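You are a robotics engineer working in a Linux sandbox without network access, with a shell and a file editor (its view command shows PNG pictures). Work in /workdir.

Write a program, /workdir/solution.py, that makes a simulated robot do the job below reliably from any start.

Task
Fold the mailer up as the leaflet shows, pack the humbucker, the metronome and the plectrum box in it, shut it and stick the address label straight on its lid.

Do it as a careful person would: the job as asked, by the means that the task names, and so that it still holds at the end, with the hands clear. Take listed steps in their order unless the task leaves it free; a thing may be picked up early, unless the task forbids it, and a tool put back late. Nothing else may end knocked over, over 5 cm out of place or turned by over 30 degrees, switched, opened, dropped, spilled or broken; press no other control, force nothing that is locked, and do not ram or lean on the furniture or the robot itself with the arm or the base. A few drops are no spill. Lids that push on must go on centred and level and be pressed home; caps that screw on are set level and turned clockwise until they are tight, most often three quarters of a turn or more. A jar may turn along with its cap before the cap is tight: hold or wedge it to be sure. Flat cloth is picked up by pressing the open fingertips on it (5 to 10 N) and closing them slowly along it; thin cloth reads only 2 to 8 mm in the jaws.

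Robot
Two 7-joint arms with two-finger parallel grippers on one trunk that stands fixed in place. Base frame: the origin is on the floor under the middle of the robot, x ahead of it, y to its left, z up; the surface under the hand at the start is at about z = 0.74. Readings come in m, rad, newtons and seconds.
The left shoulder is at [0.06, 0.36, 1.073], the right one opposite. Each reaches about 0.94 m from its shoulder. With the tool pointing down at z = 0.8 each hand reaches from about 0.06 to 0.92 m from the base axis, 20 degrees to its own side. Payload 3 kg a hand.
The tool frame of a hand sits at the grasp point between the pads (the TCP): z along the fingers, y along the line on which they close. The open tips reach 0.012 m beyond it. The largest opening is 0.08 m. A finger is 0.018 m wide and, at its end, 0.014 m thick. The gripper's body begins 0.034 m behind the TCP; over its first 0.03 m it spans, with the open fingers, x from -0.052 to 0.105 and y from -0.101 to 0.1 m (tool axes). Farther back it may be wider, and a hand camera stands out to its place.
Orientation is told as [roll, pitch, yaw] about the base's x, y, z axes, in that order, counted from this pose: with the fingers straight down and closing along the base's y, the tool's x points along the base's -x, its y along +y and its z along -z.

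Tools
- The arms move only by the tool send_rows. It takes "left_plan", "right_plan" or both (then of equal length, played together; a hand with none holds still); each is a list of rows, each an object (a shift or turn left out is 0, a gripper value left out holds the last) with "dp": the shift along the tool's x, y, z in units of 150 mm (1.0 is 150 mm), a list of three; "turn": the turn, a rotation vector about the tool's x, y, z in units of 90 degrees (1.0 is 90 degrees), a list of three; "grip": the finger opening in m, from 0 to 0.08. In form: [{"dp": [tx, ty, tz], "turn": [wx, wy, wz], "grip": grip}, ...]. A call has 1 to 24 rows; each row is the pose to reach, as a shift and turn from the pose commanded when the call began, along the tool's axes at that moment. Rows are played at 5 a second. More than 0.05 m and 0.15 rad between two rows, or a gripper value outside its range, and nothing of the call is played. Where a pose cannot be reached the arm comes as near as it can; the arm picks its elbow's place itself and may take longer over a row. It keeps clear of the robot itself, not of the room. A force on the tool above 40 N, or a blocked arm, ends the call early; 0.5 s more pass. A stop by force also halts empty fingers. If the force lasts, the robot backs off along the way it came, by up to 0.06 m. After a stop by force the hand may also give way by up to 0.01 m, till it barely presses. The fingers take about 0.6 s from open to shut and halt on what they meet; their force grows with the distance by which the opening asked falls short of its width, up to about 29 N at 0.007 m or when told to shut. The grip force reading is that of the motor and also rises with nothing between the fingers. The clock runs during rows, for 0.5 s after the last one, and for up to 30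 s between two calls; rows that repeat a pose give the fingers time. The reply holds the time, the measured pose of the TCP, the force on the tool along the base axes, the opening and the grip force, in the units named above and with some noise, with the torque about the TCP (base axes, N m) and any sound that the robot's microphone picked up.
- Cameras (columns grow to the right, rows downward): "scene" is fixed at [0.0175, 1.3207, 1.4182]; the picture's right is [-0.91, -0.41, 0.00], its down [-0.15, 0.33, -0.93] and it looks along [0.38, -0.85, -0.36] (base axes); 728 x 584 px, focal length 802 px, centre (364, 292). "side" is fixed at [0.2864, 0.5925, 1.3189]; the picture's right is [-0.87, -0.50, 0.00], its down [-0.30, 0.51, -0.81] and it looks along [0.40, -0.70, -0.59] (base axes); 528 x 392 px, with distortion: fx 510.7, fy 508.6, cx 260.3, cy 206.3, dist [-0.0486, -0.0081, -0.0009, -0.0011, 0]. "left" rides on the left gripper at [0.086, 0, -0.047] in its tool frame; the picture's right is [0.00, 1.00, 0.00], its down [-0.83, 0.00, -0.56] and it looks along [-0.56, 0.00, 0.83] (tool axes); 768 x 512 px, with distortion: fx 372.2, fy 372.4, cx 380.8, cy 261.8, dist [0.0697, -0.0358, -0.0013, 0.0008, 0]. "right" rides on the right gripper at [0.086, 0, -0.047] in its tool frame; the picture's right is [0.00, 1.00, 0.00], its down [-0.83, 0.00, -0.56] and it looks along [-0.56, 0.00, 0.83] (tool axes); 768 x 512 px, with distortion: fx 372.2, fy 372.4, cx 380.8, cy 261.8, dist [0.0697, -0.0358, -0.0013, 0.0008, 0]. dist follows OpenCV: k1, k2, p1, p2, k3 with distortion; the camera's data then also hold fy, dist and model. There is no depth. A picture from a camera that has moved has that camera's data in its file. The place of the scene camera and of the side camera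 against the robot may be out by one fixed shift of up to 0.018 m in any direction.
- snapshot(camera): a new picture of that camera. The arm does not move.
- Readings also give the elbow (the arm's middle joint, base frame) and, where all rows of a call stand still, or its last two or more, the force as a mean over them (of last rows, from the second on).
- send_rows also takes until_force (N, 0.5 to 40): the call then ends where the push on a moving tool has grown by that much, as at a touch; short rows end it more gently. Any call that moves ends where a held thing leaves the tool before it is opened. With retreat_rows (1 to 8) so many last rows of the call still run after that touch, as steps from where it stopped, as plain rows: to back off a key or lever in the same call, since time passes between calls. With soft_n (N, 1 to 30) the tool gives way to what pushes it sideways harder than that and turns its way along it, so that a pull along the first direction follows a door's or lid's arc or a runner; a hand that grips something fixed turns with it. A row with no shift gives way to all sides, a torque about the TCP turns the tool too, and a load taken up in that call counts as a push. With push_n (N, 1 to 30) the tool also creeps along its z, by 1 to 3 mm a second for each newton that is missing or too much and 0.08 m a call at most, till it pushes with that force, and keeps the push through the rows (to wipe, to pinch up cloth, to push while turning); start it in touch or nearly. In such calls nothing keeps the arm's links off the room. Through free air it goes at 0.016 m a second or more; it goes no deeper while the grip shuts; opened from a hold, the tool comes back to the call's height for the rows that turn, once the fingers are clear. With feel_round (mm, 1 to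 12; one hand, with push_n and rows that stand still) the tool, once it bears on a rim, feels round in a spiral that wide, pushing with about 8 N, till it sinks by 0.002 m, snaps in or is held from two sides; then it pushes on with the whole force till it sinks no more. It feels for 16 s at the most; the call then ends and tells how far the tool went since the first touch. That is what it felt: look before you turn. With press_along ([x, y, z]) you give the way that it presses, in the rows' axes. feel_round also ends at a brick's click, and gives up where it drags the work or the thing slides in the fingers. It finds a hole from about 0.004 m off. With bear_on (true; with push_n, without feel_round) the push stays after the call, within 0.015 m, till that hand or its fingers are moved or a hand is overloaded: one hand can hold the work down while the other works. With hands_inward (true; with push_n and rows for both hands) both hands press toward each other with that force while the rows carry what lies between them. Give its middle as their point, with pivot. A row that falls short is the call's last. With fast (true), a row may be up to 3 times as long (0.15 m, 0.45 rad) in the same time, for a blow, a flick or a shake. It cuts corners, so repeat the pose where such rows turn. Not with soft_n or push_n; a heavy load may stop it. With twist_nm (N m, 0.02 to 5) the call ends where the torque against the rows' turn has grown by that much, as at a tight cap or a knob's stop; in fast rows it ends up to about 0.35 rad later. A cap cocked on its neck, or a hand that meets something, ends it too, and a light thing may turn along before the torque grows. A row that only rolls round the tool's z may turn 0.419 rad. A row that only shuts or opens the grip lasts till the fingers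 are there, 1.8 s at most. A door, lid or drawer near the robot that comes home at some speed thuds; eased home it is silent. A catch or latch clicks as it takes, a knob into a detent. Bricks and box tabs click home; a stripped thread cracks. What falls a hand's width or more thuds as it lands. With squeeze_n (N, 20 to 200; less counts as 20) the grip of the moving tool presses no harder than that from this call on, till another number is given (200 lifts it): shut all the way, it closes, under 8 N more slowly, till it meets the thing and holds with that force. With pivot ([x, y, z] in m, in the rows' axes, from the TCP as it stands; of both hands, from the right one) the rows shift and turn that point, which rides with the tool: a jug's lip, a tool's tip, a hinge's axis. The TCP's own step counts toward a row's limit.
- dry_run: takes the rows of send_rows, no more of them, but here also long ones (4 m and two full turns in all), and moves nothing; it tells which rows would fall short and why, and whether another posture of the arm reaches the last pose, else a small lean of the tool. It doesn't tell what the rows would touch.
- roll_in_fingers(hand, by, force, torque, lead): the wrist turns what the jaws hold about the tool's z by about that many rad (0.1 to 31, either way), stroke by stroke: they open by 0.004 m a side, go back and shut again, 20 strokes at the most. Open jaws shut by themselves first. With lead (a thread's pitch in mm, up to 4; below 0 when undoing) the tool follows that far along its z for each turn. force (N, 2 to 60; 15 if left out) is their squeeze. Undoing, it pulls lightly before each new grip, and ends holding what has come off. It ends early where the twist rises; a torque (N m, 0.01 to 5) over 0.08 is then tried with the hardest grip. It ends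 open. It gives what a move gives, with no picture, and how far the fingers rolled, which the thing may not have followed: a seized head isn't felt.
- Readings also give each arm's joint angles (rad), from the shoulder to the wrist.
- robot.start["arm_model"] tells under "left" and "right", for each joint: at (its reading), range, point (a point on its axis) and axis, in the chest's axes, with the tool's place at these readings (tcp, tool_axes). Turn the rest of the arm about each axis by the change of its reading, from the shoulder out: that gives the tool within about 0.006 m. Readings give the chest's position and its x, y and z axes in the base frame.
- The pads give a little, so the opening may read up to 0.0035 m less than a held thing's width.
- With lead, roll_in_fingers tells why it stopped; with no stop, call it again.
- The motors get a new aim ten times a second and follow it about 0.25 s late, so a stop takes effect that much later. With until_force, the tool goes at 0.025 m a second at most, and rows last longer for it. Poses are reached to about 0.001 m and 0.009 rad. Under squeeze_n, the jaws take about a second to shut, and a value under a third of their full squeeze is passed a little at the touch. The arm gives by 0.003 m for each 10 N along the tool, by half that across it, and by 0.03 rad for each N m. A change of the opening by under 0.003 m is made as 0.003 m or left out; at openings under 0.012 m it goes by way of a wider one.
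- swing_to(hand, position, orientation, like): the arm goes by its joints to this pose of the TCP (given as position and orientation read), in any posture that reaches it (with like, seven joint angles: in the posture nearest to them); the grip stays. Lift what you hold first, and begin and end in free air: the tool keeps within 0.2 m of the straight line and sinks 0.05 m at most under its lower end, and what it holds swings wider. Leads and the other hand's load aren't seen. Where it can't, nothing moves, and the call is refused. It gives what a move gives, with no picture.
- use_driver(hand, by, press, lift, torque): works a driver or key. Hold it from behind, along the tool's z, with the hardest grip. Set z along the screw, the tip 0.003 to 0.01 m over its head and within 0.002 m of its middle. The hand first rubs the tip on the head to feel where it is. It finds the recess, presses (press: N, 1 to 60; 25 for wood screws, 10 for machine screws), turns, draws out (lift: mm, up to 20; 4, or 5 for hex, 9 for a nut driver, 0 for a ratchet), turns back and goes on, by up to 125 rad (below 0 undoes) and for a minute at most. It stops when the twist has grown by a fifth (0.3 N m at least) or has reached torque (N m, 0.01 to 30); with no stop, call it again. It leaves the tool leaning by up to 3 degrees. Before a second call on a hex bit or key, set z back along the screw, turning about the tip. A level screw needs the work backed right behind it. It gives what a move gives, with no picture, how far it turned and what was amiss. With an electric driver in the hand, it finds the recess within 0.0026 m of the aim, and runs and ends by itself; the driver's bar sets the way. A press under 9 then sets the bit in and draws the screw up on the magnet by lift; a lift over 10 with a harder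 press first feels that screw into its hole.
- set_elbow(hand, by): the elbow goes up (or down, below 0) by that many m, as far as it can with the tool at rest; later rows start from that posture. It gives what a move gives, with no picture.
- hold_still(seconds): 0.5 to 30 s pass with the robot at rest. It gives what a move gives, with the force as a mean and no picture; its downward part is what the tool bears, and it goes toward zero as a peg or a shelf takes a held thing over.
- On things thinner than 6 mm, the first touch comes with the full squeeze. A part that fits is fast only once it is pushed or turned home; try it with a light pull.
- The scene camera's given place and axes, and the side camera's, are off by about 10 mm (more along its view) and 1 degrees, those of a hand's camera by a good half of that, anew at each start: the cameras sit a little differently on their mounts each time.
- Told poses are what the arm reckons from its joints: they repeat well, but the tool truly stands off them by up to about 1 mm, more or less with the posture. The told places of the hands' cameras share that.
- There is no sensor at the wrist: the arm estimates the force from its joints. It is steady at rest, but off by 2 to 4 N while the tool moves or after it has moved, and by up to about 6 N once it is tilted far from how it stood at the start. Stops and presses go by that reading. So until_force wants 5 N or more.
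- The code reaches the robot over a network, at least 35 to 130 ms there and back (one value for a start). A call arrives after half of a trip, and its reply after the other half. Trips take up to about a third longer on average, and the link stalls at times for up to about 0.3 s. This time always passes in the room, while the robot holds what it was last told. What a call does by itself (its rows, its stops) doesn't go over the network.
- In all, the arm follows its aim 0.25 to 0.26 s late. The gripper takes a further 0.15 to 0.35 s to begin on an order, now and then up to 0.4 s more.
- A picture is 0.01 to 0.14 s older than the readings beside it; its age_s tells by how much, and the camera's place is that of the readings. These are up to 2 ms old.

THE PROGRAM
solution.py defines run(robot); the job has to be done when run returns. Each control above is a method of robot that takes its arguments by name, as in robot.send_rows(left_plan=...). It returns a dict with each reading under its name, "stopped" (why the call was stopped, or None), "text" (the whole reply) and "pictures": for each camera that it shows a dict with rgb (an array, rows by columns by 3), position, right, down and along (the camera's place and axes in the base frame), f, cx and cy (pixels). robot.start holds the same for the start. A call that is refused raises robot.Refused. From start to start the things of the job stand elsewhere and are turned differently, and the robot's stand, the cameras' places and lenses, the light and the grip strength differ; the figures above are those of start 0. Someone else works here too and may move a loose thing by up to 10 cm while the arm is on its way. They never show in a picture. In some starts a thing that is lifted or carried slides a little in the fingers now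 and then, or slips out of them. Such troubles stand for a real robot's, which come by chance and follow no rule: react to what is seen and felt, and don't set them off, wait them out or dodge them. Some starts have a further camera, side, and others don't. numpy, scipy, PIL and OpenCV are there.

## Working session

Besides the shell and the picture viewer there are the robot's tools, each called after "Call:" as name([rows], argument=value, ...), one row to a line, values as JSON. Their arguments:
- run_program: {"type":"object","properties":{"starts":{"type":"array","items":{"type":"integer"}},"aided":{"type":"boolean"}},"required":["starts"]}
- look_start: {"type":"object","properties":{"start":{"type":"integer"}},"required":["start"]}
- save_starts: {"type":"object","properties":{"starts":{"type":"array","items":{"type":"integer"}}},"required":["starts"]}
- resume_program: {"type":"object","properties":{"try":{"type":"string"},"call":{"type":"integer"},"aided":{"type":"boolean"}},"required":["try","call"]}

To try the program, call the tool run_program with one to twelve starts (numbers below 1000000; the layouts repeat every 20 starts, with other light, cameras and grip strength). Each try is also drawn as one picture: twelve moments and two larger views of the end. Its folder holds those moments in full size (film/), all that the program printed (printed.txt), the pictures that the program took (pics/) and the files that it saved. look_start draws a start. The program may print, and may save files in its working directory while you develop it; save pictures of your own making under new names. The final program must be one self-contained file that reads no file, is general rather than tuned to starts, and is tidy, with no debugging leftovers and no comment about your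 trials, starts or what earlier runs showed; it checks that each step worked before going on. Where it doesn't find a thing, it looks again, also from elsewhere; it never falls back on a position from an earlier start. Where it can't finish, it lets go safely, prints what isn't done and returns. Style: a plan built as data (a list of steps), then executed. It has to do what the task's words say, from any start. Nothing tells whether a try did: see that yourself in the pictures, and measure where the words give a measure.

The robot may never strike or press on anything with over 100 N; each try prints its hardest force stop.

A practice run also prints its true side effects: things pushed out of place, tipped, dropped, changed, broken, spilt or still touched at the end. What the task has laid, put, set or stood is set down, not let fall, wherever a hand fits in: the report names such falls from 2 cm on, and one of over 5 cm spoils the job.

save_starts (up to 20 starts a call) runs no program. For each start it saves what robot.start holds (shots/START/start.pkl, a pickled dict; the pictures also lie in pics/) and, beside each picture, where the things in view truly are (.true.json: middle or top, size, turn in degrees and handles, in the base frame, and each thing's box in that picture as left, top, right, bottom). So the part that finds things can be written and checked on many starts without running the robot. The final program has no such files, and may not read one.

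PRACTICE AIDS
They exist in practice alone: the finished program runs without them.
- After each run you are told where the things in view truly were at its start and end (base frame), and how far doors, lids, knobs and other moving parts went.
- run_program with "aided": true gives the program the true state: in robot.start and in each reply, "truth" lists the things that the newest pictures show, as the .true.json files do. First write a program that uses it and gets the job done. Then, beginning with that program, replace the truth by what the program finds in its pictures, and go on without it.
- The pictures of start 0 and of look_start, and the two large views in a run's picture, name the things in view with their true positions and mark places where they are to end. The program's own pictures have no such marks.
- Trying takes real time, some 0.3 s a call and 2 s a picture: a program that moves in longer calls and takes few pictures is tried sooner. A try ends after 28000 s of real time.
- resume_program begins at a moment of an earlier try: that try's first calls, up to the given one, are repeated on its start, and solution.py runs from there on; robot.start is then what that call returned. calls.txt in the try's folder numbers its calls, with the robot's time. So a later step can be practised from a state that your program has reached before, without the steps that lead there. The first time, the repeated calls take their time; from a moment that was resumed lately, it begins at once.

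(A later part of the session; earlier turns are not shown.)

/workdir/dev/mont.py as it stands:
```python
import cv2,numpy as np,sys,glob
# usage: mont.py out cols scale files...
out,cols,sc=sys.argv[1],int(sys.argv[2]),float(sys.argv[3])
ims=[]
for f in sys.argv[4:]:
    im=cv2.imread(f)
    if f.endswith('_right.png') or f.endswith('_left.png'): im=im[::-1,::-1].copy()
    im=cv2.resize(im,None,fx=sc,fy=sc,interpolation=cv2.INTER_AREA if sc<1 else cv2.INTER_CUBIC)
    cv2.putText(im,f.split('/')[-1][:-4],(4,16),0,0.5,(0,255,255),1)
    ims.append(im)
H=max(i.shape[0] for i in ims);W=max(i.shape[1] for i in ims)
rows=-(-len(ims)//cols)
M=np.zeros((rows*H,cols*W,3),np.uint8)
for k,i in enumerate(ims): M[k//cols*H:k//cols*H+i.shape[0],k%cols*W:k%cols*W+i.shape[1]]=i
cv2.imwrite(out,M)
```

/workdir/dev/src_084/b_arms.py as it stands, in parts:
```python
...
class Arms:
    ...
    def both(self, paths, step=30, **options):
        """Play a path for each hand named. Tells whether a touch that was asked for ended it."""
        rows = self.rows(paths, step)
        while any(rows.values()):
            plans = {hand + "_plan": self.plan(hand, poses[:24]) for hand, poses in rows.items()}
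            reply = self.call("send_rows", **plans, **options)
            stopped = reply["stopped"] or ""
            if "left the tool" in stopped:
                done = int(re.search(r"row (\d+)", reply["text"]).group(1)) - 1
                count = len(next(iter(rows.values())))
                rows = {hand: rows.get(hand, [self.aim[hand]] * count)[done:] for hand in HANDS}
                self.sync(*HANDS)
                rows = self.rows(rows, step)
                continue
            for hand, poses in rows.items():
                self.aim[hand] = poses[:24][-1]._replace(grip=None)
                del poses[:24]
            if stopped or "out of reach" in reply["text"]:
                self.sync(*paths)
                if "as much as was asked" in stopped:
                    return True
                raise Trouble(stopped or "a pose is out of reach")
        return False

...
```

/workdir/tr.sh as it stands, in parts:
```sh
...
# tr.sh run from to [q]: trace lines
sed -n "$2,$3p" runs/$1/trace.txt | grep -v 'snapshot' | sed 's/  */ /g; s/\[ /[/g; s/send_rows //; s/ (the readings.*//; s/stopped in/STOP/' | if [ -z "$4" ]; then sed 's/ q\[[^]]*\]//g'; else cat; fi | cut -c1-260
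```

View /workdir/v/m.png

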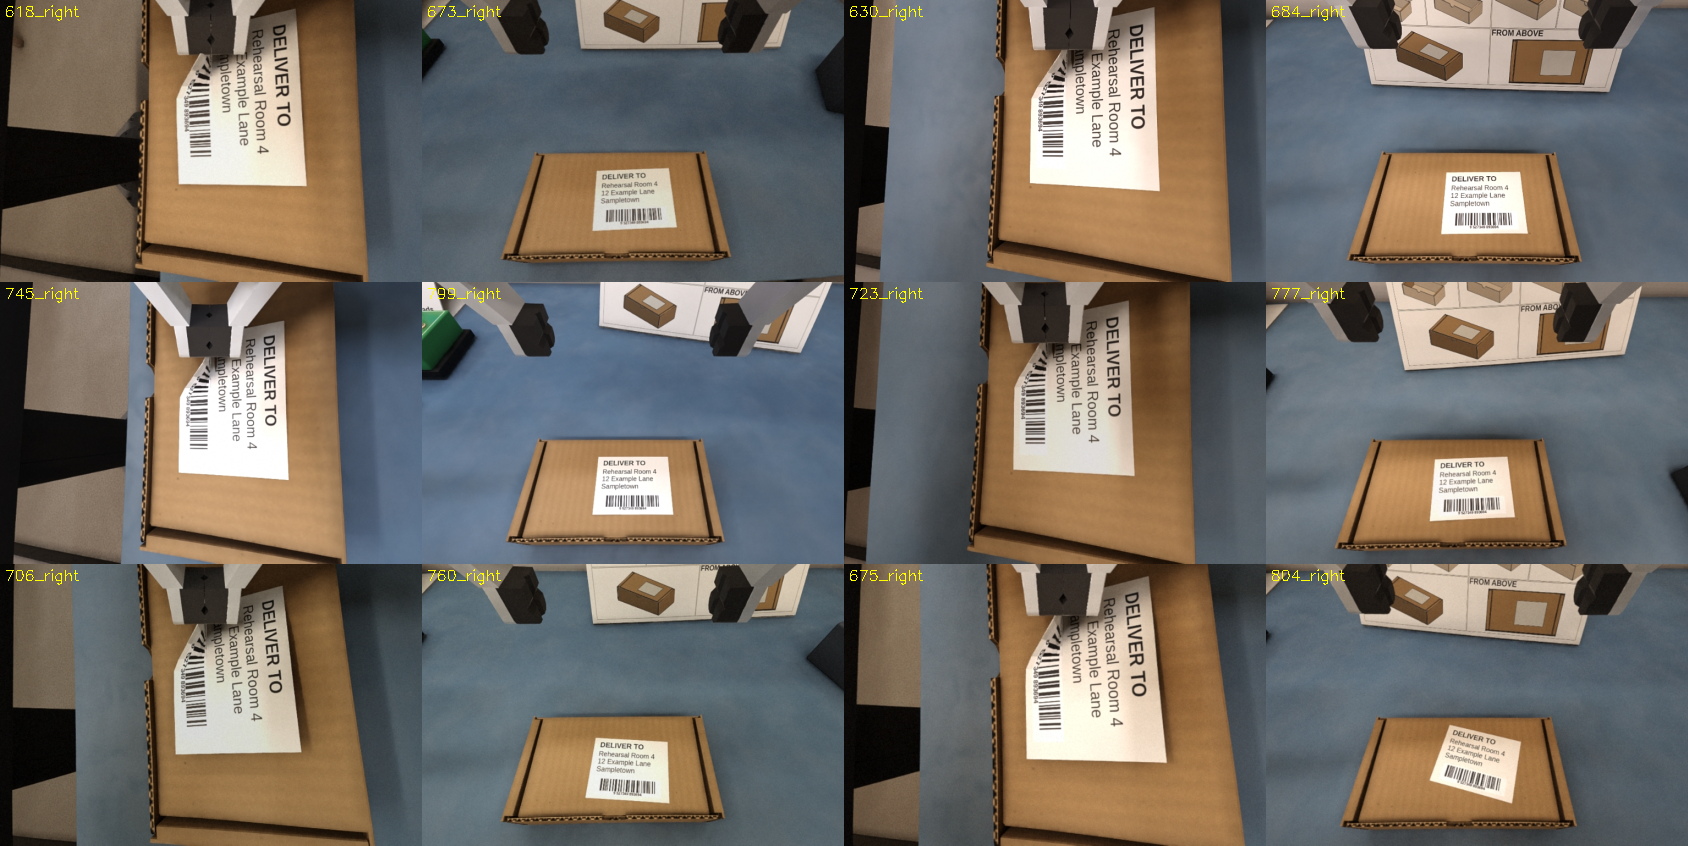

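```bash
cd /workdir; f() { grep "lock_end" runs/$1/trace.txt | grep -v "travel\|snapshot\|swing" | sed 's/  */ /g; s/\[ /[/g; s/send_rows //; s/ (the readings.*//; s/stopped in/STOP/; s/ q\[[^]]*\]//g; s/fold_end.lock_end//; s/t=[0-9.]* //; s/the held thing.*//' | cut -c1-170 | sed -n "$2,$3p"; }; echo 200; f 084_start200 4 52; echo 201; f 084_start201 4 40; grep "^   mailer" runs/084_start200/printed.txt | cut -c1-200; grep "^   mailer" runs/084_start201/printed.txt | cut -c1-200 | head -9
```

```text
200
229 /roll_side_wall L p[492. 201. 791.3] F[0.4 5.4 2.2] w0.0 R p[469.2 -58.3 782.7] F[0. -2.8 14. ] w2.8 
230 /roll_side_wall L p[491.8 184. 805.5] F[-0.3 5.5 2.4] w0.0 R p[469.2 -58.3 782.7] F[-0.3 -2.2 14.5] w2.8 
231 /roll_side_wall L p[491.4 169.6 813.5] F[0.9 5.4 1.2] w9.8 R p[469.2 -58.2 782.7] F[-0.3 -2. 14.5] w2.8 
232 /roll_side_wall L p[492.3 164.6 807.9] F[-0.4 4.2 0.7] w44.8 R p[469.2 -58.2 782.7] F[0.6 -1.9 13.9] w2.8 
233 /roll_side_wall L p[492. 155.6 800.8] F[1.8 5.1 1.4] w59.8 R p[469.2 -58.1 782.6] F[0.4 -1.8 14.1] w2.8 
234 /roll_side_wall L p[492.1 137.6 800.6] F[1.6 4.6 1.2] w54.6 R p[469.3 -58.1 782.6] F[0.8 -1.9 13.8] w2.8 
235 /roll_side_wall L p[492.1 120.6 805.1] F[3. 5.9 0.2] w47.3 R p[469.3 -58.1 782.6] F[0.6 -1.9 14.5] w2.8 
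236 /roll_side_wall L p[493.1 105.7 808.6] F[1.2 6.4 2.4] w42.3 R p[469.4 -58.1 782.6] F[-0.8 -2.7 14.2] w2.8 
237 /roll_side_wall L p[492.8 96.4 803.8] F[-0.1 3.4 2.8] w42.3 R p[469.4 -58.1 782.6] F[-0.7 -1.6 13.8] w2.8 
238 /roll_side_wall L p[498. 94. 794.7] F[0.1 0.8 2.6] w38.5 R p[469.5 -57.9 782.6] F[0.5 -1.3 11.5] w2.8 
239 /roll_side_wall L p[500.6 95.1 783.2] F[0.8 0.5 2.8] w30.4 R p[469.6 -57.8 782.6] F[-0.6 -0.7 14.2] w2.8 
240 /roll_side_wall L p[500.5 99.8 774.8] F[1.7 -0.4 3.5] w19.9 R p[469.5 -57.5 782.7] F[-0.7 -1.4 13.9] w2.8 
241 /square_up L p[499.9 101.7 767.9] F[2.7 1.5 0. ] w16.4 R p[469.6 -57.2 782.9] F[0.1 1.7 2.9] w2.8 STOP row 4 (left hand): 
242 /square_up L p[500.5 101.7 764.7] F[1.8 3.1 5.7] w16.4 R p[469.6 -57. 782.7] F[0.3 1. 13.2] w2.8 
243 /square_up/leave_front_wall L p[500.5 101.5 764.6] F[1.7 2.7 5.2] w16.4 R p[469. -57.1 782.7] F[1.2 2. 1.5] w2.8 
244 /square_up/leave_front_wall/grip L p[500.6 101.3 764.6] F[1.8 2.2 5.1] w16.4 R p[468.5 -57.9 783.1] F[-0.4 1.3 1.1] w31.8 
245 /square_up/leave_front_wall L p[500.6 101.3 764.6] F[2. 2.1 4.9] w16.4 R p[436.7 -90.1 926.4] F[0.4 -0.6 0.3] w31.8 
249 /square_up L p[500.8 101.4 764.5] F[2. 2.7 4.6] w16.1 R p[622.2 -16.7 942.5] F[2.9 1.7 1.1] w80.1 
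250 /square_up L p[500.4 100.9 764.3] F[1.7 1.5 4.8] w16.1 R p[552.7 -16.7 951.1] F[2. 0.1 1.5] w80.1 
251 /square_up L p[500.4 102.2 764.3] F[1.2 1.7 2.7] w12.3 R p[552.9 -16.9 950.9] F[1.8 0.2 1.5] w80.1 STOP row 3 (left hand): 
252 /square_up L p[500.4 102.6 764.3] F[0.6 1.2 5.4] w11.9 R p[552.8 -16.9 951. ] F[1.9 0.2 1.6] w80.1 
253 /square_up L p[500.1 103.7 764.6] F[-2. -0.7 6.8] w8.8 R p[553.1 -16.9 951.2] F[2.6 0.2 2.1] w80.1 
254 /square_up L p[500.2 103.7 764.5] F[-1.9 -0.3 12.5] w8.8 R p[552.6 -16.9 951.2] F[1.9 0.6 1.6] w79.8 
255 /square_up L p[501. 103.8 764.4] F[1.1 -0.1 11.9] w8.8 R p[519.4 -190.2 981.8] F[1.4 1. 1. ] w80.1 
259 /square_up/take_front_wall L p[501.8 104.4 764.2] F[1.5 0.4 13.2] w8.8 R p[469.1 -58.4 783.9] F[-1.6 0.4 2.9] w19.9 
260 /square_up/take_front_wall/pinch/grip L p[502.2 104.8 764.2] F[0.7 0.7 12.3] w8.8 R p[469.1 -57.9 784.1] F[1.5 1.6 2. ] w2.8 
261 /square_up L p[502.2 104.7 764.2] F[1.7 0.1 12. ] w8.8 R p[470.8 -58.1 783.7] F[-1. -0.4 5.9] w2.8 
262  L p[502.1 103.5 763.9] F[-0.1 4.5 17.5] w11.9 R p[471.2 -58.1 783.6] F[1.7 0.8 3.9] w2.8 
263  L p[502.2 103.3 763.8] F[-0.1 6. 20.1] w11.9 R p[471.2 -58.1 783.6] F[1.4 0. 4.7] w2.8 
264  L p[502.3 103.2 763.8] F[-1.9 7.4 25.2] w11.9 R p[471.1 -58.2 783.6] F[1.6 0.2 4.3] w2.8 
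265  L p[501.4 103.7 763.9] F[2.8 3.2 3.7] w11.9 R p[471. -58.2 783.6] F[0.1 -0.3 5.9] w2.8 
266  L p[501.4 104.8 764.3] F[-0.4 1.9 4.4] w8.8 R p[470.8 -58. 783.6] F[-0.1 -0.5 6.4] w2.8 
267  L p[501.2 104.7 764.2] F[-1.2 1.1 10. ] w9.1 R p[470.8 -58. 783.6] F[0.3 0.1 6. ] w2.8 
268  L p[501.5 103.4 763.8] F[-1.7 4. 13.8] w11.9 R p[470.7 -58. 783.6] F[0.7 -0.2 5.6] w2.8 
269  L p[501.5 103.3 763.7] F[-5. 5.5 24.3] w12.3 R p[470.7 -58. 783.6] F[0.9 0.4 5.2] w2.8 
270  L p[501.7 103.1 763.6] F[-6. 6.5 28.7] w12.3 R p[470.7 -58.1 783.6] F[1.3 0. 5.1] w2.8 
271  L p[501.8 103. 763.6] F[-7.7 7.6 33.5] w12.6 R p[470.7 -58.1 783.6] F[1.6 -0.3 4.9] w2.8 
272  L p[500. 155.2 866.3] F[1.6 1.5 -0.4] w30.1 R p[470.5 -57.4 783.6] F[0.5 0. 5.8] w2.8 
294 /roll_side_wall L p[491.9 249.2 847.6] F[-0.3 2. 1.5] w0.0 R p[464.2 -62.6 797.9] F[1. 0.7 0.1] w2.8 
295 /roll_side_wall L p[492.2 250. 767.2] F[-0.5 3. 0.9] w0.0 R p[464.3 -62.7 797.9] F[0.5 1.3 0.7] w2.8 
296 /roll_side_wall L p[492.1 214.8 778.2] F[1.1 3. 0.9] w0.0 R p[467.9 -57.5 783.6] F[-2.6 -2.1 17.7] w2.8 
297 /roll_side_wall L p[491.5 199.9 790.8] F[1.1 2.8 1.5] w0.0 R p[468. -57.5 783.6] F[-2.6 -2.3 17.8] w2.8 
298 /roll_side_wall L p[491.9 184. 805.2] F[-0.1 3.1 -1.3] w0.0 R p[468. -57.5 783.6] F[-1.6 -2.5 16.7] w2.8 
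299 /roll_side_wall L p[491.9 169.7 814.2] F[0.5 2.1 0.2] w10.1 R p[468.1 -57.5 783.6] F[-2.9 -3.1 17.5] w2.8 
300 /roll_side_wall L p[491.9 164.1 807.7] F[0.7 3.3 -0.2] w45.1 R p[468.1 -57.5 783.6] F[-1.4 -2.2 16.6] w2.8 
301 /roll_side_wall L p[491. 155.6 801.3] F[0.8 4.3 1.8] w59.8 R p[468.1 -57.5 783.6] F[-2. -2. 16.8] w2.8 
302 /roll_side_wall L p[491.3 137.8 800.9] F[1.6 3.3 1.3] w54.9 R p[468.2 -57.5 783.6] F[-1.9 -1.5 17.2] w2.8 
303 /roll_side_wall L p[491.6 119.4 805.2] F[1.2 3.5 2.9] w47.9 R p[468.2 -57.5 783.6] F[-1.5 -1.7 16.1] w2.8 
304 /roll_side_wall L p[491.9 105.6 807.7] F[1.2 3.5 -0.1] w42.3 R p[468.2 -57.5 783.5] F[-1.8 -1.7 16.9] w2.8 
201
190 /roll_side_wall L p[491.9 201.1 790.7] F[1. 5.8 -0.7] w0.0 R p[468.6 -57.9 783.1] F[-2.5 -2.6 11.8] w2.7 
191 /roll_side_wall L p[492.1 183.6 805.1] F[2. 2.5 -2. ] w0.0 R p[468.7 -58. 783.1] F[-2.9 -3.5 12. ] w2.7 
192 /roll_side_wall L p[491.9 169.6 812.9] F[1.5 1.8 -2.8] w9.8 R p[468.7 -58. 783.1] F[-3.2 -3.2 12.3] w2.7 
193 /roll_side_wall L p[491.8 164. 807.9] F[0.7 1.4 -1.4] w44.5 R p[468.7 -57.9 783.1] F[-1.8 -2.2 11. ] w2.7 
194 /roll_side_wall L p[492.5 154.8 800.3] F[2.8 2.1 -0.4] w59.5 R p[468.8 -57.9 783.1] F[-2.5 -2.5 11.5] w2.7 
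195 /roll_side_wall L p[491.7 137. 800.8] F[1.4 3.2 -1.9] w55.2 R p[468.8 -57.9 783.1] F[-2.6 -2.6 12.3] w2.7 
196 /roll_side_wall L p[492.6 120. 804.8] F[1.6 3.1 -1.2] w48.0 R p[468.9 -57.9 783.1] F[-2. -2.2 10.9] w2.7 
197 /roll_side_wall L p[493. 104.9 808.4] F[1.4 2.9 -0.6] w41.9 R p[469. -58. 783.] F[-2. -2.5 10.9] w2.7 
198 /roll_side_wall L p[492.4 96.1 803.1] F[1.1 1.9 3. ] w41.9 R p[469. -58. 783.] F[-1.4 -1.7 9.8] w2.7 
199 /roll_side_wall L p[498.1 93.4 794.3] F[-0.6 0.6 4.4] w38.3 R p[469. -57.9 783. ] F[-1.5 -2. 10.1] w2.7 
200 /roll_side_wall L p[500.5 94.6 782.9] F[-0.5 -1.3 2.8] w28.1 R p[469. -57.9 783. ] F[-1.9 -1.8 11. ] w2.7 
201 /roll_side_wall L p[500.1 99.8 774.4] F[1.6 -2.7 3.8] w19.2 R p[469. -57.8 783. ] F[-1.7 -1.6 10.3] w2.7 
202 /square_up L p[500.1 101.6 764.1] F[0.4 0.7 7.1] w14.5 R p[469. -57.7 782.9] F[-1. -1.5 9.8] w2.7 
203 /square_up/leave_front_wall L p[500.1 101.8 764. ] F[-0.2 1.2 7.7] w14.4 R p[468.2 -57.5 783.6] F[1.5 0.3 -0.2] w2.7 
204 /square_up/leave_front_wall/grip L p[500.1 101.6 764. ] F[-0.3 0.5 7.4] w14.4 R p[468.1 -57.5 783.6] F[0.1 -0.7 0.8] w31.8 
205 /square_up/leave_front_wall L p[500.2 101.7 764. ] F[0.8 0.4 5.7] w14.4 R p[435.5 -90.9 926.3] F[-0.6 1.1 -0.5] w31.8 
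209 /square_up L p[500.2 101.8 763.9] F[0.2 0.8 6.9] w14.2 R p[622.4 -16.8 941.9] F[-0.8 -0.1 0.4] w79.8 
210 /square_up L p[500.3 101.6 763.9] F[0.1 -0.5 6.6] w14.4 R p[553. -17. 950.4] F[-0.3 0. -0.6] w79.8 
211 /square_up L p[500.4 102.7 763.7] F[0.2 -1.9 6.9] w12.0 R p[553.1 -16.8 950.7] F[-0.6 -0.1 -0.1] w79.8 
212 /square_up L p[500.2 104.9 763.8] F[0.3 0.2 6.4] w9.0 R p[553.2 -16.8 950.8] F[-0.4 0.1 0.1] w79.8 
213 /square_up L p[500.2 104.7 763.7] F[-2.7 0.9 15.8] w9.1 R p[553.2 -16.8 950.8] F[0.3 -0.1 0.2] w79.8 
214 /square_up L p[500.5 104.7 763.7] F[-2.1 1.6 15.9] w9.1 R p[519.4 -189.6 982.4] F[0. 0.7 -0.3] w79.8 
218 /square_up/take_front_wall L p[500.8 104.9 763.6] F[-2. 0.4 14.3] w9.1 R p[468.2 -57.6 783.6] F[-1. 1.1 -0.2] w19.8 
219 /square_up/take_front_wall/pinch/grip L p[501.4 104.7 763.5] F[-1.6 1.1 15.5] w9.1 R p[469.2 -57.6 783.9] F[1.1 0.3 0.1] w2.9 
220 /square_up L p[501.4 104.7 763.4] F[-1.1 1.1 14.2] w9.1 R p[470.7 -57.3 783.9] F[1.3 0. 5. ] w2.9 
221  L p[501.5 103.4 761.7] F[-1.3 0.8 12.3] w12.1 R p[470.8 -57.3 783.9] F[2.1 0.3 4.4] w2.9 heard: click
222  L p[500.5 154.6 865.6] F[0.7 -1.2 -1.2] w30.1 R p[470.4 -57.3 783.9] F[-0.3 -0.8 5.8] w2.9 
258 /roll_side_wall L p[465.5 194.5 788.3] F[1.6 -0.7 -2.3] w2.9 R p[491.9 -118.9 847. ] F[0.2 1.5 2.2] w0.0 
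259 /roll_side_wall L p[465.4 194.8 788.2] F[1.8 -0.6 -2. ] w2.9 R p[492.3 -118.4 767.2] F[-1.3 1.3 2. ] w0.0 
260 /roll_side_wall L p[469. 187.6 783. ] F[-1.8 2.3 12.4] w2.9 R p[492.3 -85.5 777.4] F[0.2 -2.8 1.7] w0.0 
261 /roll_side_wall L p[469.1 187.7 783. ] F[-1.1 1.3 11.4] w2.9 R p[492.1 -70.3 791.6] F[0.2 -4.1 1.4] w0.0 
262 /roll_side_wall L p[469.1 187.7 783. ] F[-1.2 1.5 12.3] w2.9 R p[491.9 -54. 805.1] F[0.3 -1.7 1.7] w0.0 
263 /roll_side_wall L p[469.2 187.7 783. ] F[-0.9 1.3 11.9] w2.9 R p[492. -39.2 813.4] F[-0.2 -1.3 0.4] w9.8 
264 /roll_side_wall L p[469.2 187.7 783. ] F[-1.1 1.9 12.5] w2.9 R p[492.7 -33.9 807.6] F[1.3 0. 1. ] w44.5 
265 /roll_side_wall L p[469.3 187.8 783. ] F[-0.8 1.4 12. ] w2.9 R p[491.7 -24.8 800.5] F[-1.4 -1.5 2.6] w59.6 
266 /roll_side_wall L p[469.2 187.8 783. ] F[-1. 1.6 12.4] w2.9 R p[492. -7.3 801. ] F[0.8 -1.1 0.5] w54.2 
267 /roll_side_wall L p[469.4 187.9 782.9] F[-0.6 2. 12.7] w2.9 R p[492.3 9.3 805.2] F[0.3 -2.9 1.4] w47.9 
   mailer [604.1 -68.8 -30.6]  | 
   mailer [604.1 -68.8 -30.6]  | 
   mailer [526.5  39.3 -89.4]  | 
   mailer [525.2  41.8 -87.2] bw25/nan | 
   mailer [530.1  40.9 -86.7] f24/nan fw80/nan bw24/nan | 
   mailer [529.7  40.7 -87.2] bw83/nan fw80/nan l8/nan | 
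   mailer [529.7  40.7 -87.2] bw83/nan fw80/nan l8/nan | 
   mailer [520.2   9.  -90.1] low50/nan lwt38/nan liw70/nan bw81/nan fw81/nan l5/nan lfe84/nan lbe84/nan | 
   mailer [521.  -17.  -91.4]  | 
   mailer [521.  -17.  -91.4]  | 
   mailer [524.2  39.  -90.5]  | 
   mailer [522.6  41.8 -88.7] bw25/nan | 
   mailer [527.5  41.  -88. ] f24/nan fw80/nan bw24/nan | 
   mailer [526.6  40.9 -88.5] bw83/nan fw80/nan l8/nan | 
   mailer [526.6  40.9 -88.5] bw83/nan fw80/nan l8/nan | 
   mailer [520.1  10.2 -90.3] bw89/nan fw94/nan l5/nan lfe90/nan lbe90/nan low90/nan lwt90/nan liw90/nan | 
   mailer [520.6  59.9 -90.4] bw89/nan fw93/nan l5/nan lfe90/nan lbe90/nan low90/nan lwt90/nan liw90/nan rfe90/nan rbe90/nan row90/nan rwt90/nan riw90/nan | 
```

```bash
cd /workdir; ls runs/084_start200/film runs/084_start200/pics | grep -v json | tr '\n' ' '; grep -n "==" runs/084_start200/printed.txt; ls sim; sed -n 1,200p sim/whole.py
```

```text
runs/084_start200/film: 00_0s.png 01_23s.png 02_63s.png 03_85s.png 04_109s.png 05_159s.png 06_199s.png 07_287s.png 08_375s.png 09_465s.png 10_643s.png 11_686s.png  runs/084_start200/pics: 000_left.png 000_right.png 000_scene.png 000_side.png 004_left.png 005_right.png 015_left.png 016_right.png 026_left.png 027_right.png 037_left.png 038_right.png 047_left.png 048_right.png 054_left.png 069_left.png 075_left.png 081_left.png 087_left.png 102_left.png 108_left.png 122_left.png 129_left.png 130_right.png 146_left.png 147_right.png 162_left.png 163_right.png 185_left.png 186_right.png 210_left.png 211_right.png 236_left.png 237_right.png 327_left.png 328_right.png 397_left.png 398_right.png 467_left.png 468_right.png 1:== 0 find the things (call 0, t 0)
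5:== 1 make room (call 41, t 43)
8:== 2 lay out the blank (call 102, t 127)
10:== 3 raise the back wall (call 136, t 193)
12:== 4 fold the front wall (call 156, t 226)
14:== 5 fold the back wall (call 178, t 272)
16:== 6 bring the mailer within reach (call 201, t 334)
18:== 7 fold and lock the left end (call 201, t 334)
k1.py
k10.py
k2.py
k3.py
k4.py
k5.py
k6.py
k7.py
k8.py
k9.py
kin.py
kp.py
lab.py
layouts.pkl
lsim.py
plan20.py
t0.py
t1.py
t10.py
t11.py
t12.py
t13.py
t14.py
t15.py
t16.py
t17.py
t18.py
t2.py
t3.py
t4.py
t5.py
t6.py
t7.py
t8.py
t9.py
whole.py
"""whole job in the local replica with fake vision: whole.py layout [first step] [last step]"""
import sys,time,pickle,glob; sys.path.insert(0,'/workdir/sim'); import lsim,kin,mujoco
exec(''.join(open(f).read() for f in sorted(glob.glob('/workdir/src/[a-j]_*.py'))))
np.set_printoptions(precision=1,suppress=True,linewidth=200)
LAY=pickle.load(open('/workdir/sim/layouts.pkl','rb'))
LAY={n:{k:(v[0],v[1],v[2]+90) if k in('metronome','plectrum box') else v for k,v in LAY[n].items()} for n in range(20)}
EDGE=[450,450,350,300,400,250,350,300,400,350,350,250,350,350,450,250,300,450,250,250]
WALL=[.535,.525,.62,.545,.58,.64,.555,.585,.585,.52,.54,.545,.58,.54,.53,.535,.585,.595,.515,.555]
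LEAF=[(910,150,910,-250),(870,150,850,-250),(850,100,830,-280),(740,240,720,-190),(870,110,870,-310),(710,120,730,-310),(810,270,750,-150),(690,160,730,-260),(870,120,790,-290),(820,130,800,-290),(820,110,820,-300),(710,60,700,-330),(780,160,760,-260),(800,180,800,-230),(850,280,950,-130),(720,120,640,-310),(750,160,780,-270),(850,50,940,-350),(720,260,720,-150),(680,270,700,-150)]
LEAD={2:345,5:345,16:345,4:400,7:400,8:400,11:400,12:350}
def obstacles(n):
    e=EDGE[n]; x0,y0,x1,y1=LEAF[n]; yaw=bearing((x1-x0,y1-y0)); ly=LEAD.get(n,450)
    O={'leaflet':placed(np.array([(u,v,z) for u in(-210,210) for v,z in((0,0),(193,0),(96,265))],float),(x0+x1)/2,(y0+y1)/2,yaw),
       'leads':prism(oblong(e+40,e+260,ly,ly+12),740,752),'pedboard':prism(oblong(e+320,e+500,ly-15,ly+250),740,750),'pedals':prism(oblong(e+340,e+480,ly+5,ly+250),740,802),'wall':prism(oblong(0,1100,-WALL[n]*1000-50,-WALL[n]*1000),740,1600)}
    return O
import traceback
ODD={}
def watch(odd,arm):
    who=[f.name for f in traceback.extract_stack() if f.filename=='<string>' and f.name not in('both','go','call','grip','wait','carry_out','views_from')]; who=who[-1] if who[-1:]!=['swing'] and who else '/'.join(who[-2:])
    for k,v in odd.items(): k=who+' '+'+'.join(k); ODD[k]=max(ODD.get(k,0),float(v))
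    for k,v in arm.items():
        if k!='apart' or v<.185: ODD[who+' '+k]=min(ODD.get(who+' '+k,9),v)
def world(n):
    global r,L,N,O
    N=n; L=LAY[n]; O=obstacles(n); lsim.EXTRA=''; A=''
    m=lambda k:(L[k][0]/1000,L[k][1]/1000,L[k][2])
    build0=getattr(lsim,'build0',lsim.build); lsim.build0=build0
    def build(*a):
        x=build0(*a)
        return x.replace('</asset>',''.join(lsim.mesh(k,v) for k,v in O.items())+'</asset>').replace('</worldbody>',''.join(f'<geom name="{k}" type="mesh" mesh="{k}"/>' for k in O)+'</worldbody>')
    lsim.build=build
    r=lsim.Robot(m('mailer'),EDGE[n]/1000,{k:m(k) for k in ITEMS},m('feeder'),watch=watch); return r
rng=np.random.default_rng(0)
def true(name):
    t=next(t for t in r.truth() if t['name']==name); return vec(t['centre'][0]*1000,t['centre'][1]*1000,t['yaw'])
def true_angles(): return {t['name'][7:]:t['now'] for t in r.truth() if 'now' in t}
class FakeView:
    def read(s,colour,points):
        return np.ones(points.shape[:2]) if colour=='seen' else 1.0-Room.under(list(O.values()))
def fake_view(job,hand): job.cameras[hand]=None; return FakeView()
Job.view=fake_view
noise=lambda s:rng.normal(0,1,3)*(s,s,s/3)
find_mailer=lambda *a:true('mailer')
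calibrate=lambda *a:(true('mailer')+noise(.6),.9)
fit_mailer=lambda v,p,angles,c:(true('mailer')+noise(.6),{k:true_angles().get(k,0) for k in angles},.9)
def find_item(v,name,centre,reach):
    p=true(name)+noise(1); return p if (np.abs(p[:2]-centre)<=vec(*reach)+8).all() else None
shows_in_box=lambda *a,**k:True
find_feeder=lambda *a:vec(*L['address label'])
find_label=lambda v,centre,*a:vec(*centre)
label_in_hand=lambda job,spot:vec(spot.x,spot.y,spot.yaw)
find_edge=lambda v:EDGE[N]
def state():
    a=true_angles(); return f"t={r.d.time:.0f} {true('mailer')} "+' '.join(f"{''.join(w[0] for w in k.split())}{v:.0f}" for k,v in a.items() if v>3)+' | '+' '.join(str(true(k)) for k in ITEMS)
SWEPT={}; NOW=[None]
def record():
    glide=lsim.Robot.glide
    def g(s,*a,**k):
        out=glide(s,*a,**k); p=true('mailer'); F=Frame(*p[:2],-90)
        for i,n in enumerate(s.gn):
            if ':' in n:
                v=s.hull(i)[0]*1000
                if v[:,2].min()<830: 
                    w=np.vstack([v]+[v*t+np.roll(v,k,0)*(1-t) for k in(1,2,4) for t in(.25,.5,.75)]); SWEPT.setdefault(NOW[0],[]).append(F.local(w[w[:,2]<830]))
        return out
    lsim.Robot.glide=g
def play(job,first,last):
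    for i,step in list(enumerate(PLAN))[first:last+1]:
        NOW[0]=step.aim; print('==',i,step.aim,flush=True); ok=carry_out(job,step); print('   ',ok,state(),flush=True); odd=[f'{k} {v}' for k,v in ODD.items() if not(0<v<1 and '+' in k) and 'wall top+' not in k]; odd and print('    !!','; '.join(odd)); ODD.clear()
        if not ok: return False
    return True
if __name__=='__main__':
    world(int(sys.argv[1])); job=Job(r); record(); play(job,0,int(sys.argv[2]) if len(sys.argv)>2 else 99); print(job.sites); pickle.dump({k:np.vstack(v) for k,v in SWEPT.items()},open(f'/tmp/swept{N}.pkl','wb'))
```

```bash
cd /workdir; grep -n "t=4[56][0-9]\.\|t=64[0-5]\." runs/084_start200/trace.txt | cut -c1-90; python - <<'E'
from PIL import Image
for f in ('09_465s','10_643s'):
    print(Image.open(f'/workdir/runs/084_start200/film/{f}.png').size)
E
python dev/mont.py v/m.png 2 1 runs/084_start200/film/09_465s.png runs/084_start200/film/10_643s.png runs/084_start200/pics/327_left.png runs/084_start200/pics/328_right.png; sed -n 1,90p sim/lsim.py
```

```text
267:267 send_rows fold_end/lock_end t=451.2 L p[501.2 104.7 764.2] F[-1.2  1.1 10. ] w9.1 
268:268 send_rows fold_end/lock_end t=452.3 L p[501.5 103.4 763.8] F[-1.7  4.  13.8] w11.9
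269:269 send_rows fold_end/lock_end t=453.7 L p[501.5 103.3 763.7] F[-5.   5.5 24.3] w12.3
270:270 send_rows fold_end/lock_end t=454.8 L p[501.7 103.1 763.6] F[-6.   6.5 28.7] w12.3
271:271 send_rows fold_end/lock_end t=456.0 L p[501.8 103.  763.6] F[-7.7  7.6 33.5] w12.6
272:272 send_rows fold_end/lock_end t=457.9 L p[500.  155.2 866.3] F[ 1.6  1.5 -0.4] w30.1
273:273 swing_to fold_end/lock_end/swing t=460.9 L p[520.1 209.8 981.8] F[0.3 0.2 0.2] w30
274:274 hold_still fold_end/lock_end/swing/wait t=461.9 L p[520.1 209.8 981.6] F[0.4 0.2 0
275:275 send_rows fold_end/lock_end/swing t=463.2 L p[519.8 209.9 982.2] F[ 0.   0.3 -0.7]
276:276 send_rows fold_end/leave_front_wall t=463.9 L p[519.9 209.9 982.2] F[ 0.   0.4 -0.
277:277 send_rows fold_end/leave_front_wall/grip t=465.1 L p[519.9 209.9 982.2] F[ 0.1  0.
278:278 send_rows fold_end/leave_front_wall t=466.8 L p[520.  210.  982.1] F[-0.1  0.2 -0.
279:279 swing_to fold_end/leave_front_wall/swing t=468.7 L p[520.1 209.8 982.1] F[0.4 0.7 
280:280 hold_still fold_end/leave_front_wall/swing/wait t=469.8 L p[520.  209.8 982.1] F[0
397:397 send_rows fold_end/lock_end t=640.1 L p[501.9 104.8 763.9] F[-3.5  2.8 20.7] w11.9
398:398 send_rows fold_end/lock_end t=641.2 L p[502.  104.6 763.8] F[-5.4  4.1 26. ] w11.9
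399:399 send_rows fold_end/lock_end t=642.8 L p[501.8 105.  764. ] F[0.8 0.6 6.8] w11.9 q[
400:400 send_rows fold_end/lock_end t=643.9 L p[501.4 105.3 764.3] F[ 0.4 -1.7  6.9] w8.8 
401:401 send_rows fold_end/lock_end t=645.3 L p[501.4 105.2 764.1] F[-0.6 -0.9 12.1] w9.1 
(640, 400)
(640, 400)
"""rough local replica: floating hands + creased blank"""
import math, numpy as np, mujoco, cv2, kin
from scipy.spatial.transform import Rotation as Rot
HARD=0.002; DOWN=np.diag([-1.,1.,-1.]); T=2.8; H=T/2
def arcpts(c,r,a0,a1,n=5,ry=None): return [(c[0]+r*math.cos(math.radians(a)),c[1]+(ry or r)*math.sin(math.radians(a))) for a in np.linspace(a0,a1,n)]
def rectp(u0,u1,v0,v1): return [(u0,v0),(u1,v0),(u1,v1),(u0,v1)]
def panels():
    P=[('base',None,None,None,[rectp(-89.4,89.4,-51.5,51.5)]+[p for s in(1,-1) for p in (rectp(s*89.4,s*98.3,11,51.5),rectp(s*89.4,s*98.3,-51.5,-11),rectp(s*94.1,s*98.3,-11,11))],0)]
    P.append(('front wall','base',(0,-51.5),(-1,0),[rectp(-95,-11,-104.5,-51.5),rectp(11,95,-104.5,-51.5),rectp(-11,11,-94,-51.5)],190))
    P.append(('back wall','base',(0,51.5),(1,0),[rectp(-95,95,51.5,104.4)],190))
    P.append(('lid','back wall',(0,104.4),(1,0),[rectp(-87,87,104.4,204.1)],174))
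    P.append(('tuck flap','lid',(0,204.1),(1,0),[[(-82,204.1),(82,204.1)]+arcpts((60,228.3),22,0,90)+arcpts((-60,228.3),22,90,180)],164))
    for s,n in((-1,'left'),(1,'right')):
        ear=[(95,55),(138,55),(142.2,59),(142.2,86.9),(117.5,101.3),(95,102.6)]
        P.append((n+' front ear','front wall',(s*95,-70),(0,-s),[[(s*u,-v) for u,v in ear]],48))
        P.append((n+' back ear','back wall',(s*95,70),(0,-s),[[(s*u,v) for u,v in ear]],48))
        P.append((n+' outer wall','base',(s*98.3,0),(0,-s),[rectp(s*98.3,s*151.1,-52.8,52.8)],105))
        P.append((n+' wall top',n+' outer wall',(s*151.1,0),(0,-s),[rectp(s*151.1,s*158,-49.5,49.5)],64))
        P.append((n+' inner wall',n+' wall top',(s*158,0),(0,-s),[[(s*158,-49.5),(s*209,-46.2),(s*209,46.2),(s*158,49.5)],rectp(s*209,s*212,-10,10)],64))
        wing=WING
        P.append((n+' lid wing','lid',(s*87,150),(0,-s),[[(s*u,v) for u,v in wing]],91))
    return P
WING=[(87,106.5),(97,108.5),(108,115),(119,126),(126,138),(130,149.6),(130,182.2),(87,197.5)]
def mesh(name,pts): return f'<mesh name="{name}" vertex="'+' '.join(f'{c/1000:.6f}' for p in pts for c in p)+'"/>'
def box(x0,x1,y0,y1,z0,z1): return [(x,y,z) for x in(x0,x1) for y in(y0,y1) for z in(z0,z1)]
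def cyl(r,z0,z1,n=12): return [(r*math.cos(a),r*math.sin(a),z) for a in np.linspace(0,2*math.pi,n,endpoint=False) for z in(z0,z1)]
def cam_cube():
    a=np.array([-.56,0,.83]); d=np.array([-.83,0,-.56]); c=np.array([86,0,-47.])-a*14
    return [tuple(c+a*i*14+d*j*13+np.array([0,k*13,0])) for i in(-1,1) for j in(-1,1) for k in(-1,1)]
HAND={'body':box(-27,27,-101,101,-40,-34)+box(-32,32,-101,101,-75,-45)+box(-32,32,-88,88,-100,-75),'box':box(-52,-30,-20,20,-125,-50),'cam':cam_cube(),
      'rod':box(25,35,-6,6,-110,-98)+box(85,95,-6,6,-68,-56),'wrist':cyl(47,-300,-104)}
def finger(s): return {'tip':box(-9,9,0,s*14,-6,12),'root':box(-8,8,s*7,s*13.5,8,9)+box(-10.5,10.5,s*12,s*26,-36,-26)}
ITEMS={'humbucker':((84,38,21),.15),'metronome':((40,64,18),.04),'plectrum box':((38,50,18),.02)}
EXTRA=''; LIFT=0
def build(edge,items,feeder):
    A=[];P=panels(); kids={}
    for p in P: kids.setdefault(p[1],[]).append(p)
    def body(p):
        n,par,pv,ax,polys,L=p; x=f'<body name="{n}" pos="0 0 0">'
        x+='<freejoint name="mailer"/>' if par is None else f'<joint name="{n}" pos="{pv[0]/1000} {pv[1]/1000} {H/1000}" axis="{ax[0]} {ax[1]} 0" range="{-0.3 if 'lid' in n else -0.02} {2.09 if 'inner' in n or 'top' in n else 2.38 if 'wall' in n else 3.12}" damping="{L*1.2e-5}" armature="{L*3e-7}" stiffness="1" solreflimit="0.004 1"/>'
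        c=np.mean([np.mean(q,0) for q in polys],0) if par else (0,0)
        area=sum(abs(cv2.contourArea(np.array(q,np.float32))) for q in polys); x+=f'<inertial pos="{c[0]/1000} {c[1]/1000} {H/1000}" mass="{area*4.8e-7}" diaginertia="{"2e-4 2e-4 3e-4" if par is None else "1e-5 1e-5 1.5e-5"}"/>'
        for i,q in enumerate(polys):
            A.append(mesh(f'{n}{i}',[(u,v,z) for u,v in q for z in(0,T)])); x+=f'<geom name="{n}#{i}" type="mesh" mesh="{n}{i}" density="170"/>'
        return x+''.join(body(k) for k in kids.get(n,[]))+'</body>'
    W=body(P[0]); act=''; eq=''; ex=''
    for k,v in HAND.items(): A.append(mesh('h'+k,v))
    for s in(1,-1):
        for k,v in finger(s).items(): A.append(mesh(f'f{k}{s}',v))
    for h in('left','right'):
        W+=f'<body name="{h}_m" mocap="true"/><body name="{h}" gravcomp="1"><freejoint name="{h}"/><inertial pos="0 0 0" mass="3" diaginertia=".03 .03 .03"/>'
        for k in HAND: W+=f'<geom name="{h}:{k}" type="mesh" mesh="h{k}"/>'
        for s in(1,-1):
            W+=f'<body name="{h}_f{s}" gravcomp="1"><inertial pos="0 0 0" mass=".2" diaginertia="1e-4 1e-4 1e-4"/><joint name="{h}_f{s}" type="slide" axis="0 {s} 0" range="0 .04" damping="60" armature="1"/>'
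            for k in('tip','root'): W+=f'<geom name="{h}:{k}{s}" type="mesh" mesh="f{k}{s}" condim="4"/>'
            W+='</body>'; act+=f'<position name="{h}_f{s}" joint="{h}_f{s}" kp="8000" forcerange="-29 29"/>'
        W+='</body>'
        eq+=f'<joint joint1="{h}_f1" joint2="{h}_f-1" solref="0.004 1"/><weld body1="{h}_m" body2="{h}" solref="-85 -12" solimp=".9 .9 .001" torquescale="1" relpose="0 0 0 1 0 0 0"/>'
        ex+=f'<exclude body1="{h}_f1" body2="{h}_f-1"/>'
    for n,(x,y,yaw) in items.items():
        sz,m=ITEMS[n]; A.append(mesh(n,box(-sz[0]/2,sz[0]/2,-sz[1]/2,sz[1]/2,-sz[2]/2,sz[2]/2)))
        W+=f'<body name="{n}" pos="{x} {y} {0.74+LIFT+sz[2]/2000}" euler="0 0 {math.radians(yaw)}"><freejoint name="{n}"/><geom name="{n}" type="mesh" mesh="{n}" mass="{m}"/></body>'
    W+=f'<geom name="table" type="box" pos="{edge+.35} 0 .72" size=".35 .9 .02"/><geom name="pedestal" type="box" pos="-.1 0 .6" size=".265 .5 .14"/>'
    W+=EXTRA
    if feeder: W+=f'<geom name="feeder" type="box" pos="{feeder[0]} {feeder[1]} .7775" size=".06 .059 .0375" euler="0 0 {math.radians(feeder[2])}"/>'
    return f'''<mujoco><compiler angle="radian"/><option timestep="0.001" integrator="implicitfast" cone="elliptic" impratio="20"><flag multiccd="enable"/></option>
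<default><geom friction="0.48 0.004 0.0001" solref="0.004 1" solimp="0.97 0.995 0.001"/></default><asset>{"".join(A)}</asset><worldbody>{W}</worldbody><actuator>{act}</actuator><equality>{eq}</equality><contact>{ex}</contact></mujoco>'''
class Robot:
    class Refused(Exception): pass
    def __init__(s,pose=(0.53,0,-90),edge=0.41,items={},feeder=None,rest={},watch=True):
        s.m=m=mujoco.MjModel.from_xml_string(build(edge,items,feeder)); s.d=d=mujoco.MjData(m)
        s.P=panels(); s.names=[p[0] for p in s.P[1:]]; s.L=np.array([p[5] for p in s.P[1:]])/1000
        s.j=np.array([m.joint(n).id for n in s.names]); s.q=m.jnt_qposadr[s.j]
        s.rest=np.array([float(rest.get(n,0)) for n in s.names]); s.peak=np.where(s.rest>0,s.rest/0.625+6.5,0)
        d.qpos[s.q]=np.radians(s.rest)
        a=m.joint('mailer').qposadr[0]; d.qpos[a:a+7]=[pose[0],pose[1],0.74,*Rot.from_euler('z',pose[2],degrees=True).as_quat(scalar_first=True)]
        s.latched=set(); s.click=False; s.cmd={}; s.g={'left':.08,'right':.08}; s.gnow=dict(s.g); s.hits={}; s.shots=[]; s.watch=watch; s.F={h:np.zeros(3) for h in s.g}; s.calls=0
        for h,y in(('left',.3),('right',-.3)): s.teleport(h,np.array([.5,y,1.05]),DOWN); [d.qpos.__setitem__(m.joint(f'{h}_f{k}').qposadr[0],.04) for k in(1,-1)]
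        s.gn=[m.geom(i).name for i in range(m.ngeom)]; m.geom_friction[:,0]=[.8 if ':' in g else .45 for g in s.gn]
        s.J={h:kin.ik(h,[.2,0,.1,2.2,0,.9,.3],*s.cmd[h],40)[0] for h in s.g}; s.arm={}
        s.run(0.3); s.start=dict(s.reply(),arm_model=kin._st['arm_model'])
    def teleport(s,h,p,R):
        a=s.m.joint(h).qposadr[0]; s.d.qpos[a:a+7]=[*p,*Rot.from_matrix(R).as_quat(scalar_first=True)]; s.aim(h,p,R); s.cmd[h]=(p,R)
    def aim(s,h,p,R):
        i=s.m.body(h+'_m').mocapid[0]; s.d.mocap_pos[i]=p; s.d.mocap_quat[i]=Rot.from_matrix(R).as_quat(scalar_first=True)
    def crease(s,dt):
        th=np.degrees(s.d.qpos[s.q]); s.peak=np.maximum(s.peak,th)
        s.rest=np.maximum(s.rest,0.52*(th-6.5))
        tgt=0.625*(th-6.5); s.rest+=np.maximum(tgt-s.rest,0)*min(1,dt/3)
        s.rest=np.minimum(s.rest,th+0.48*(s.peak-6.5)+6.5)
```

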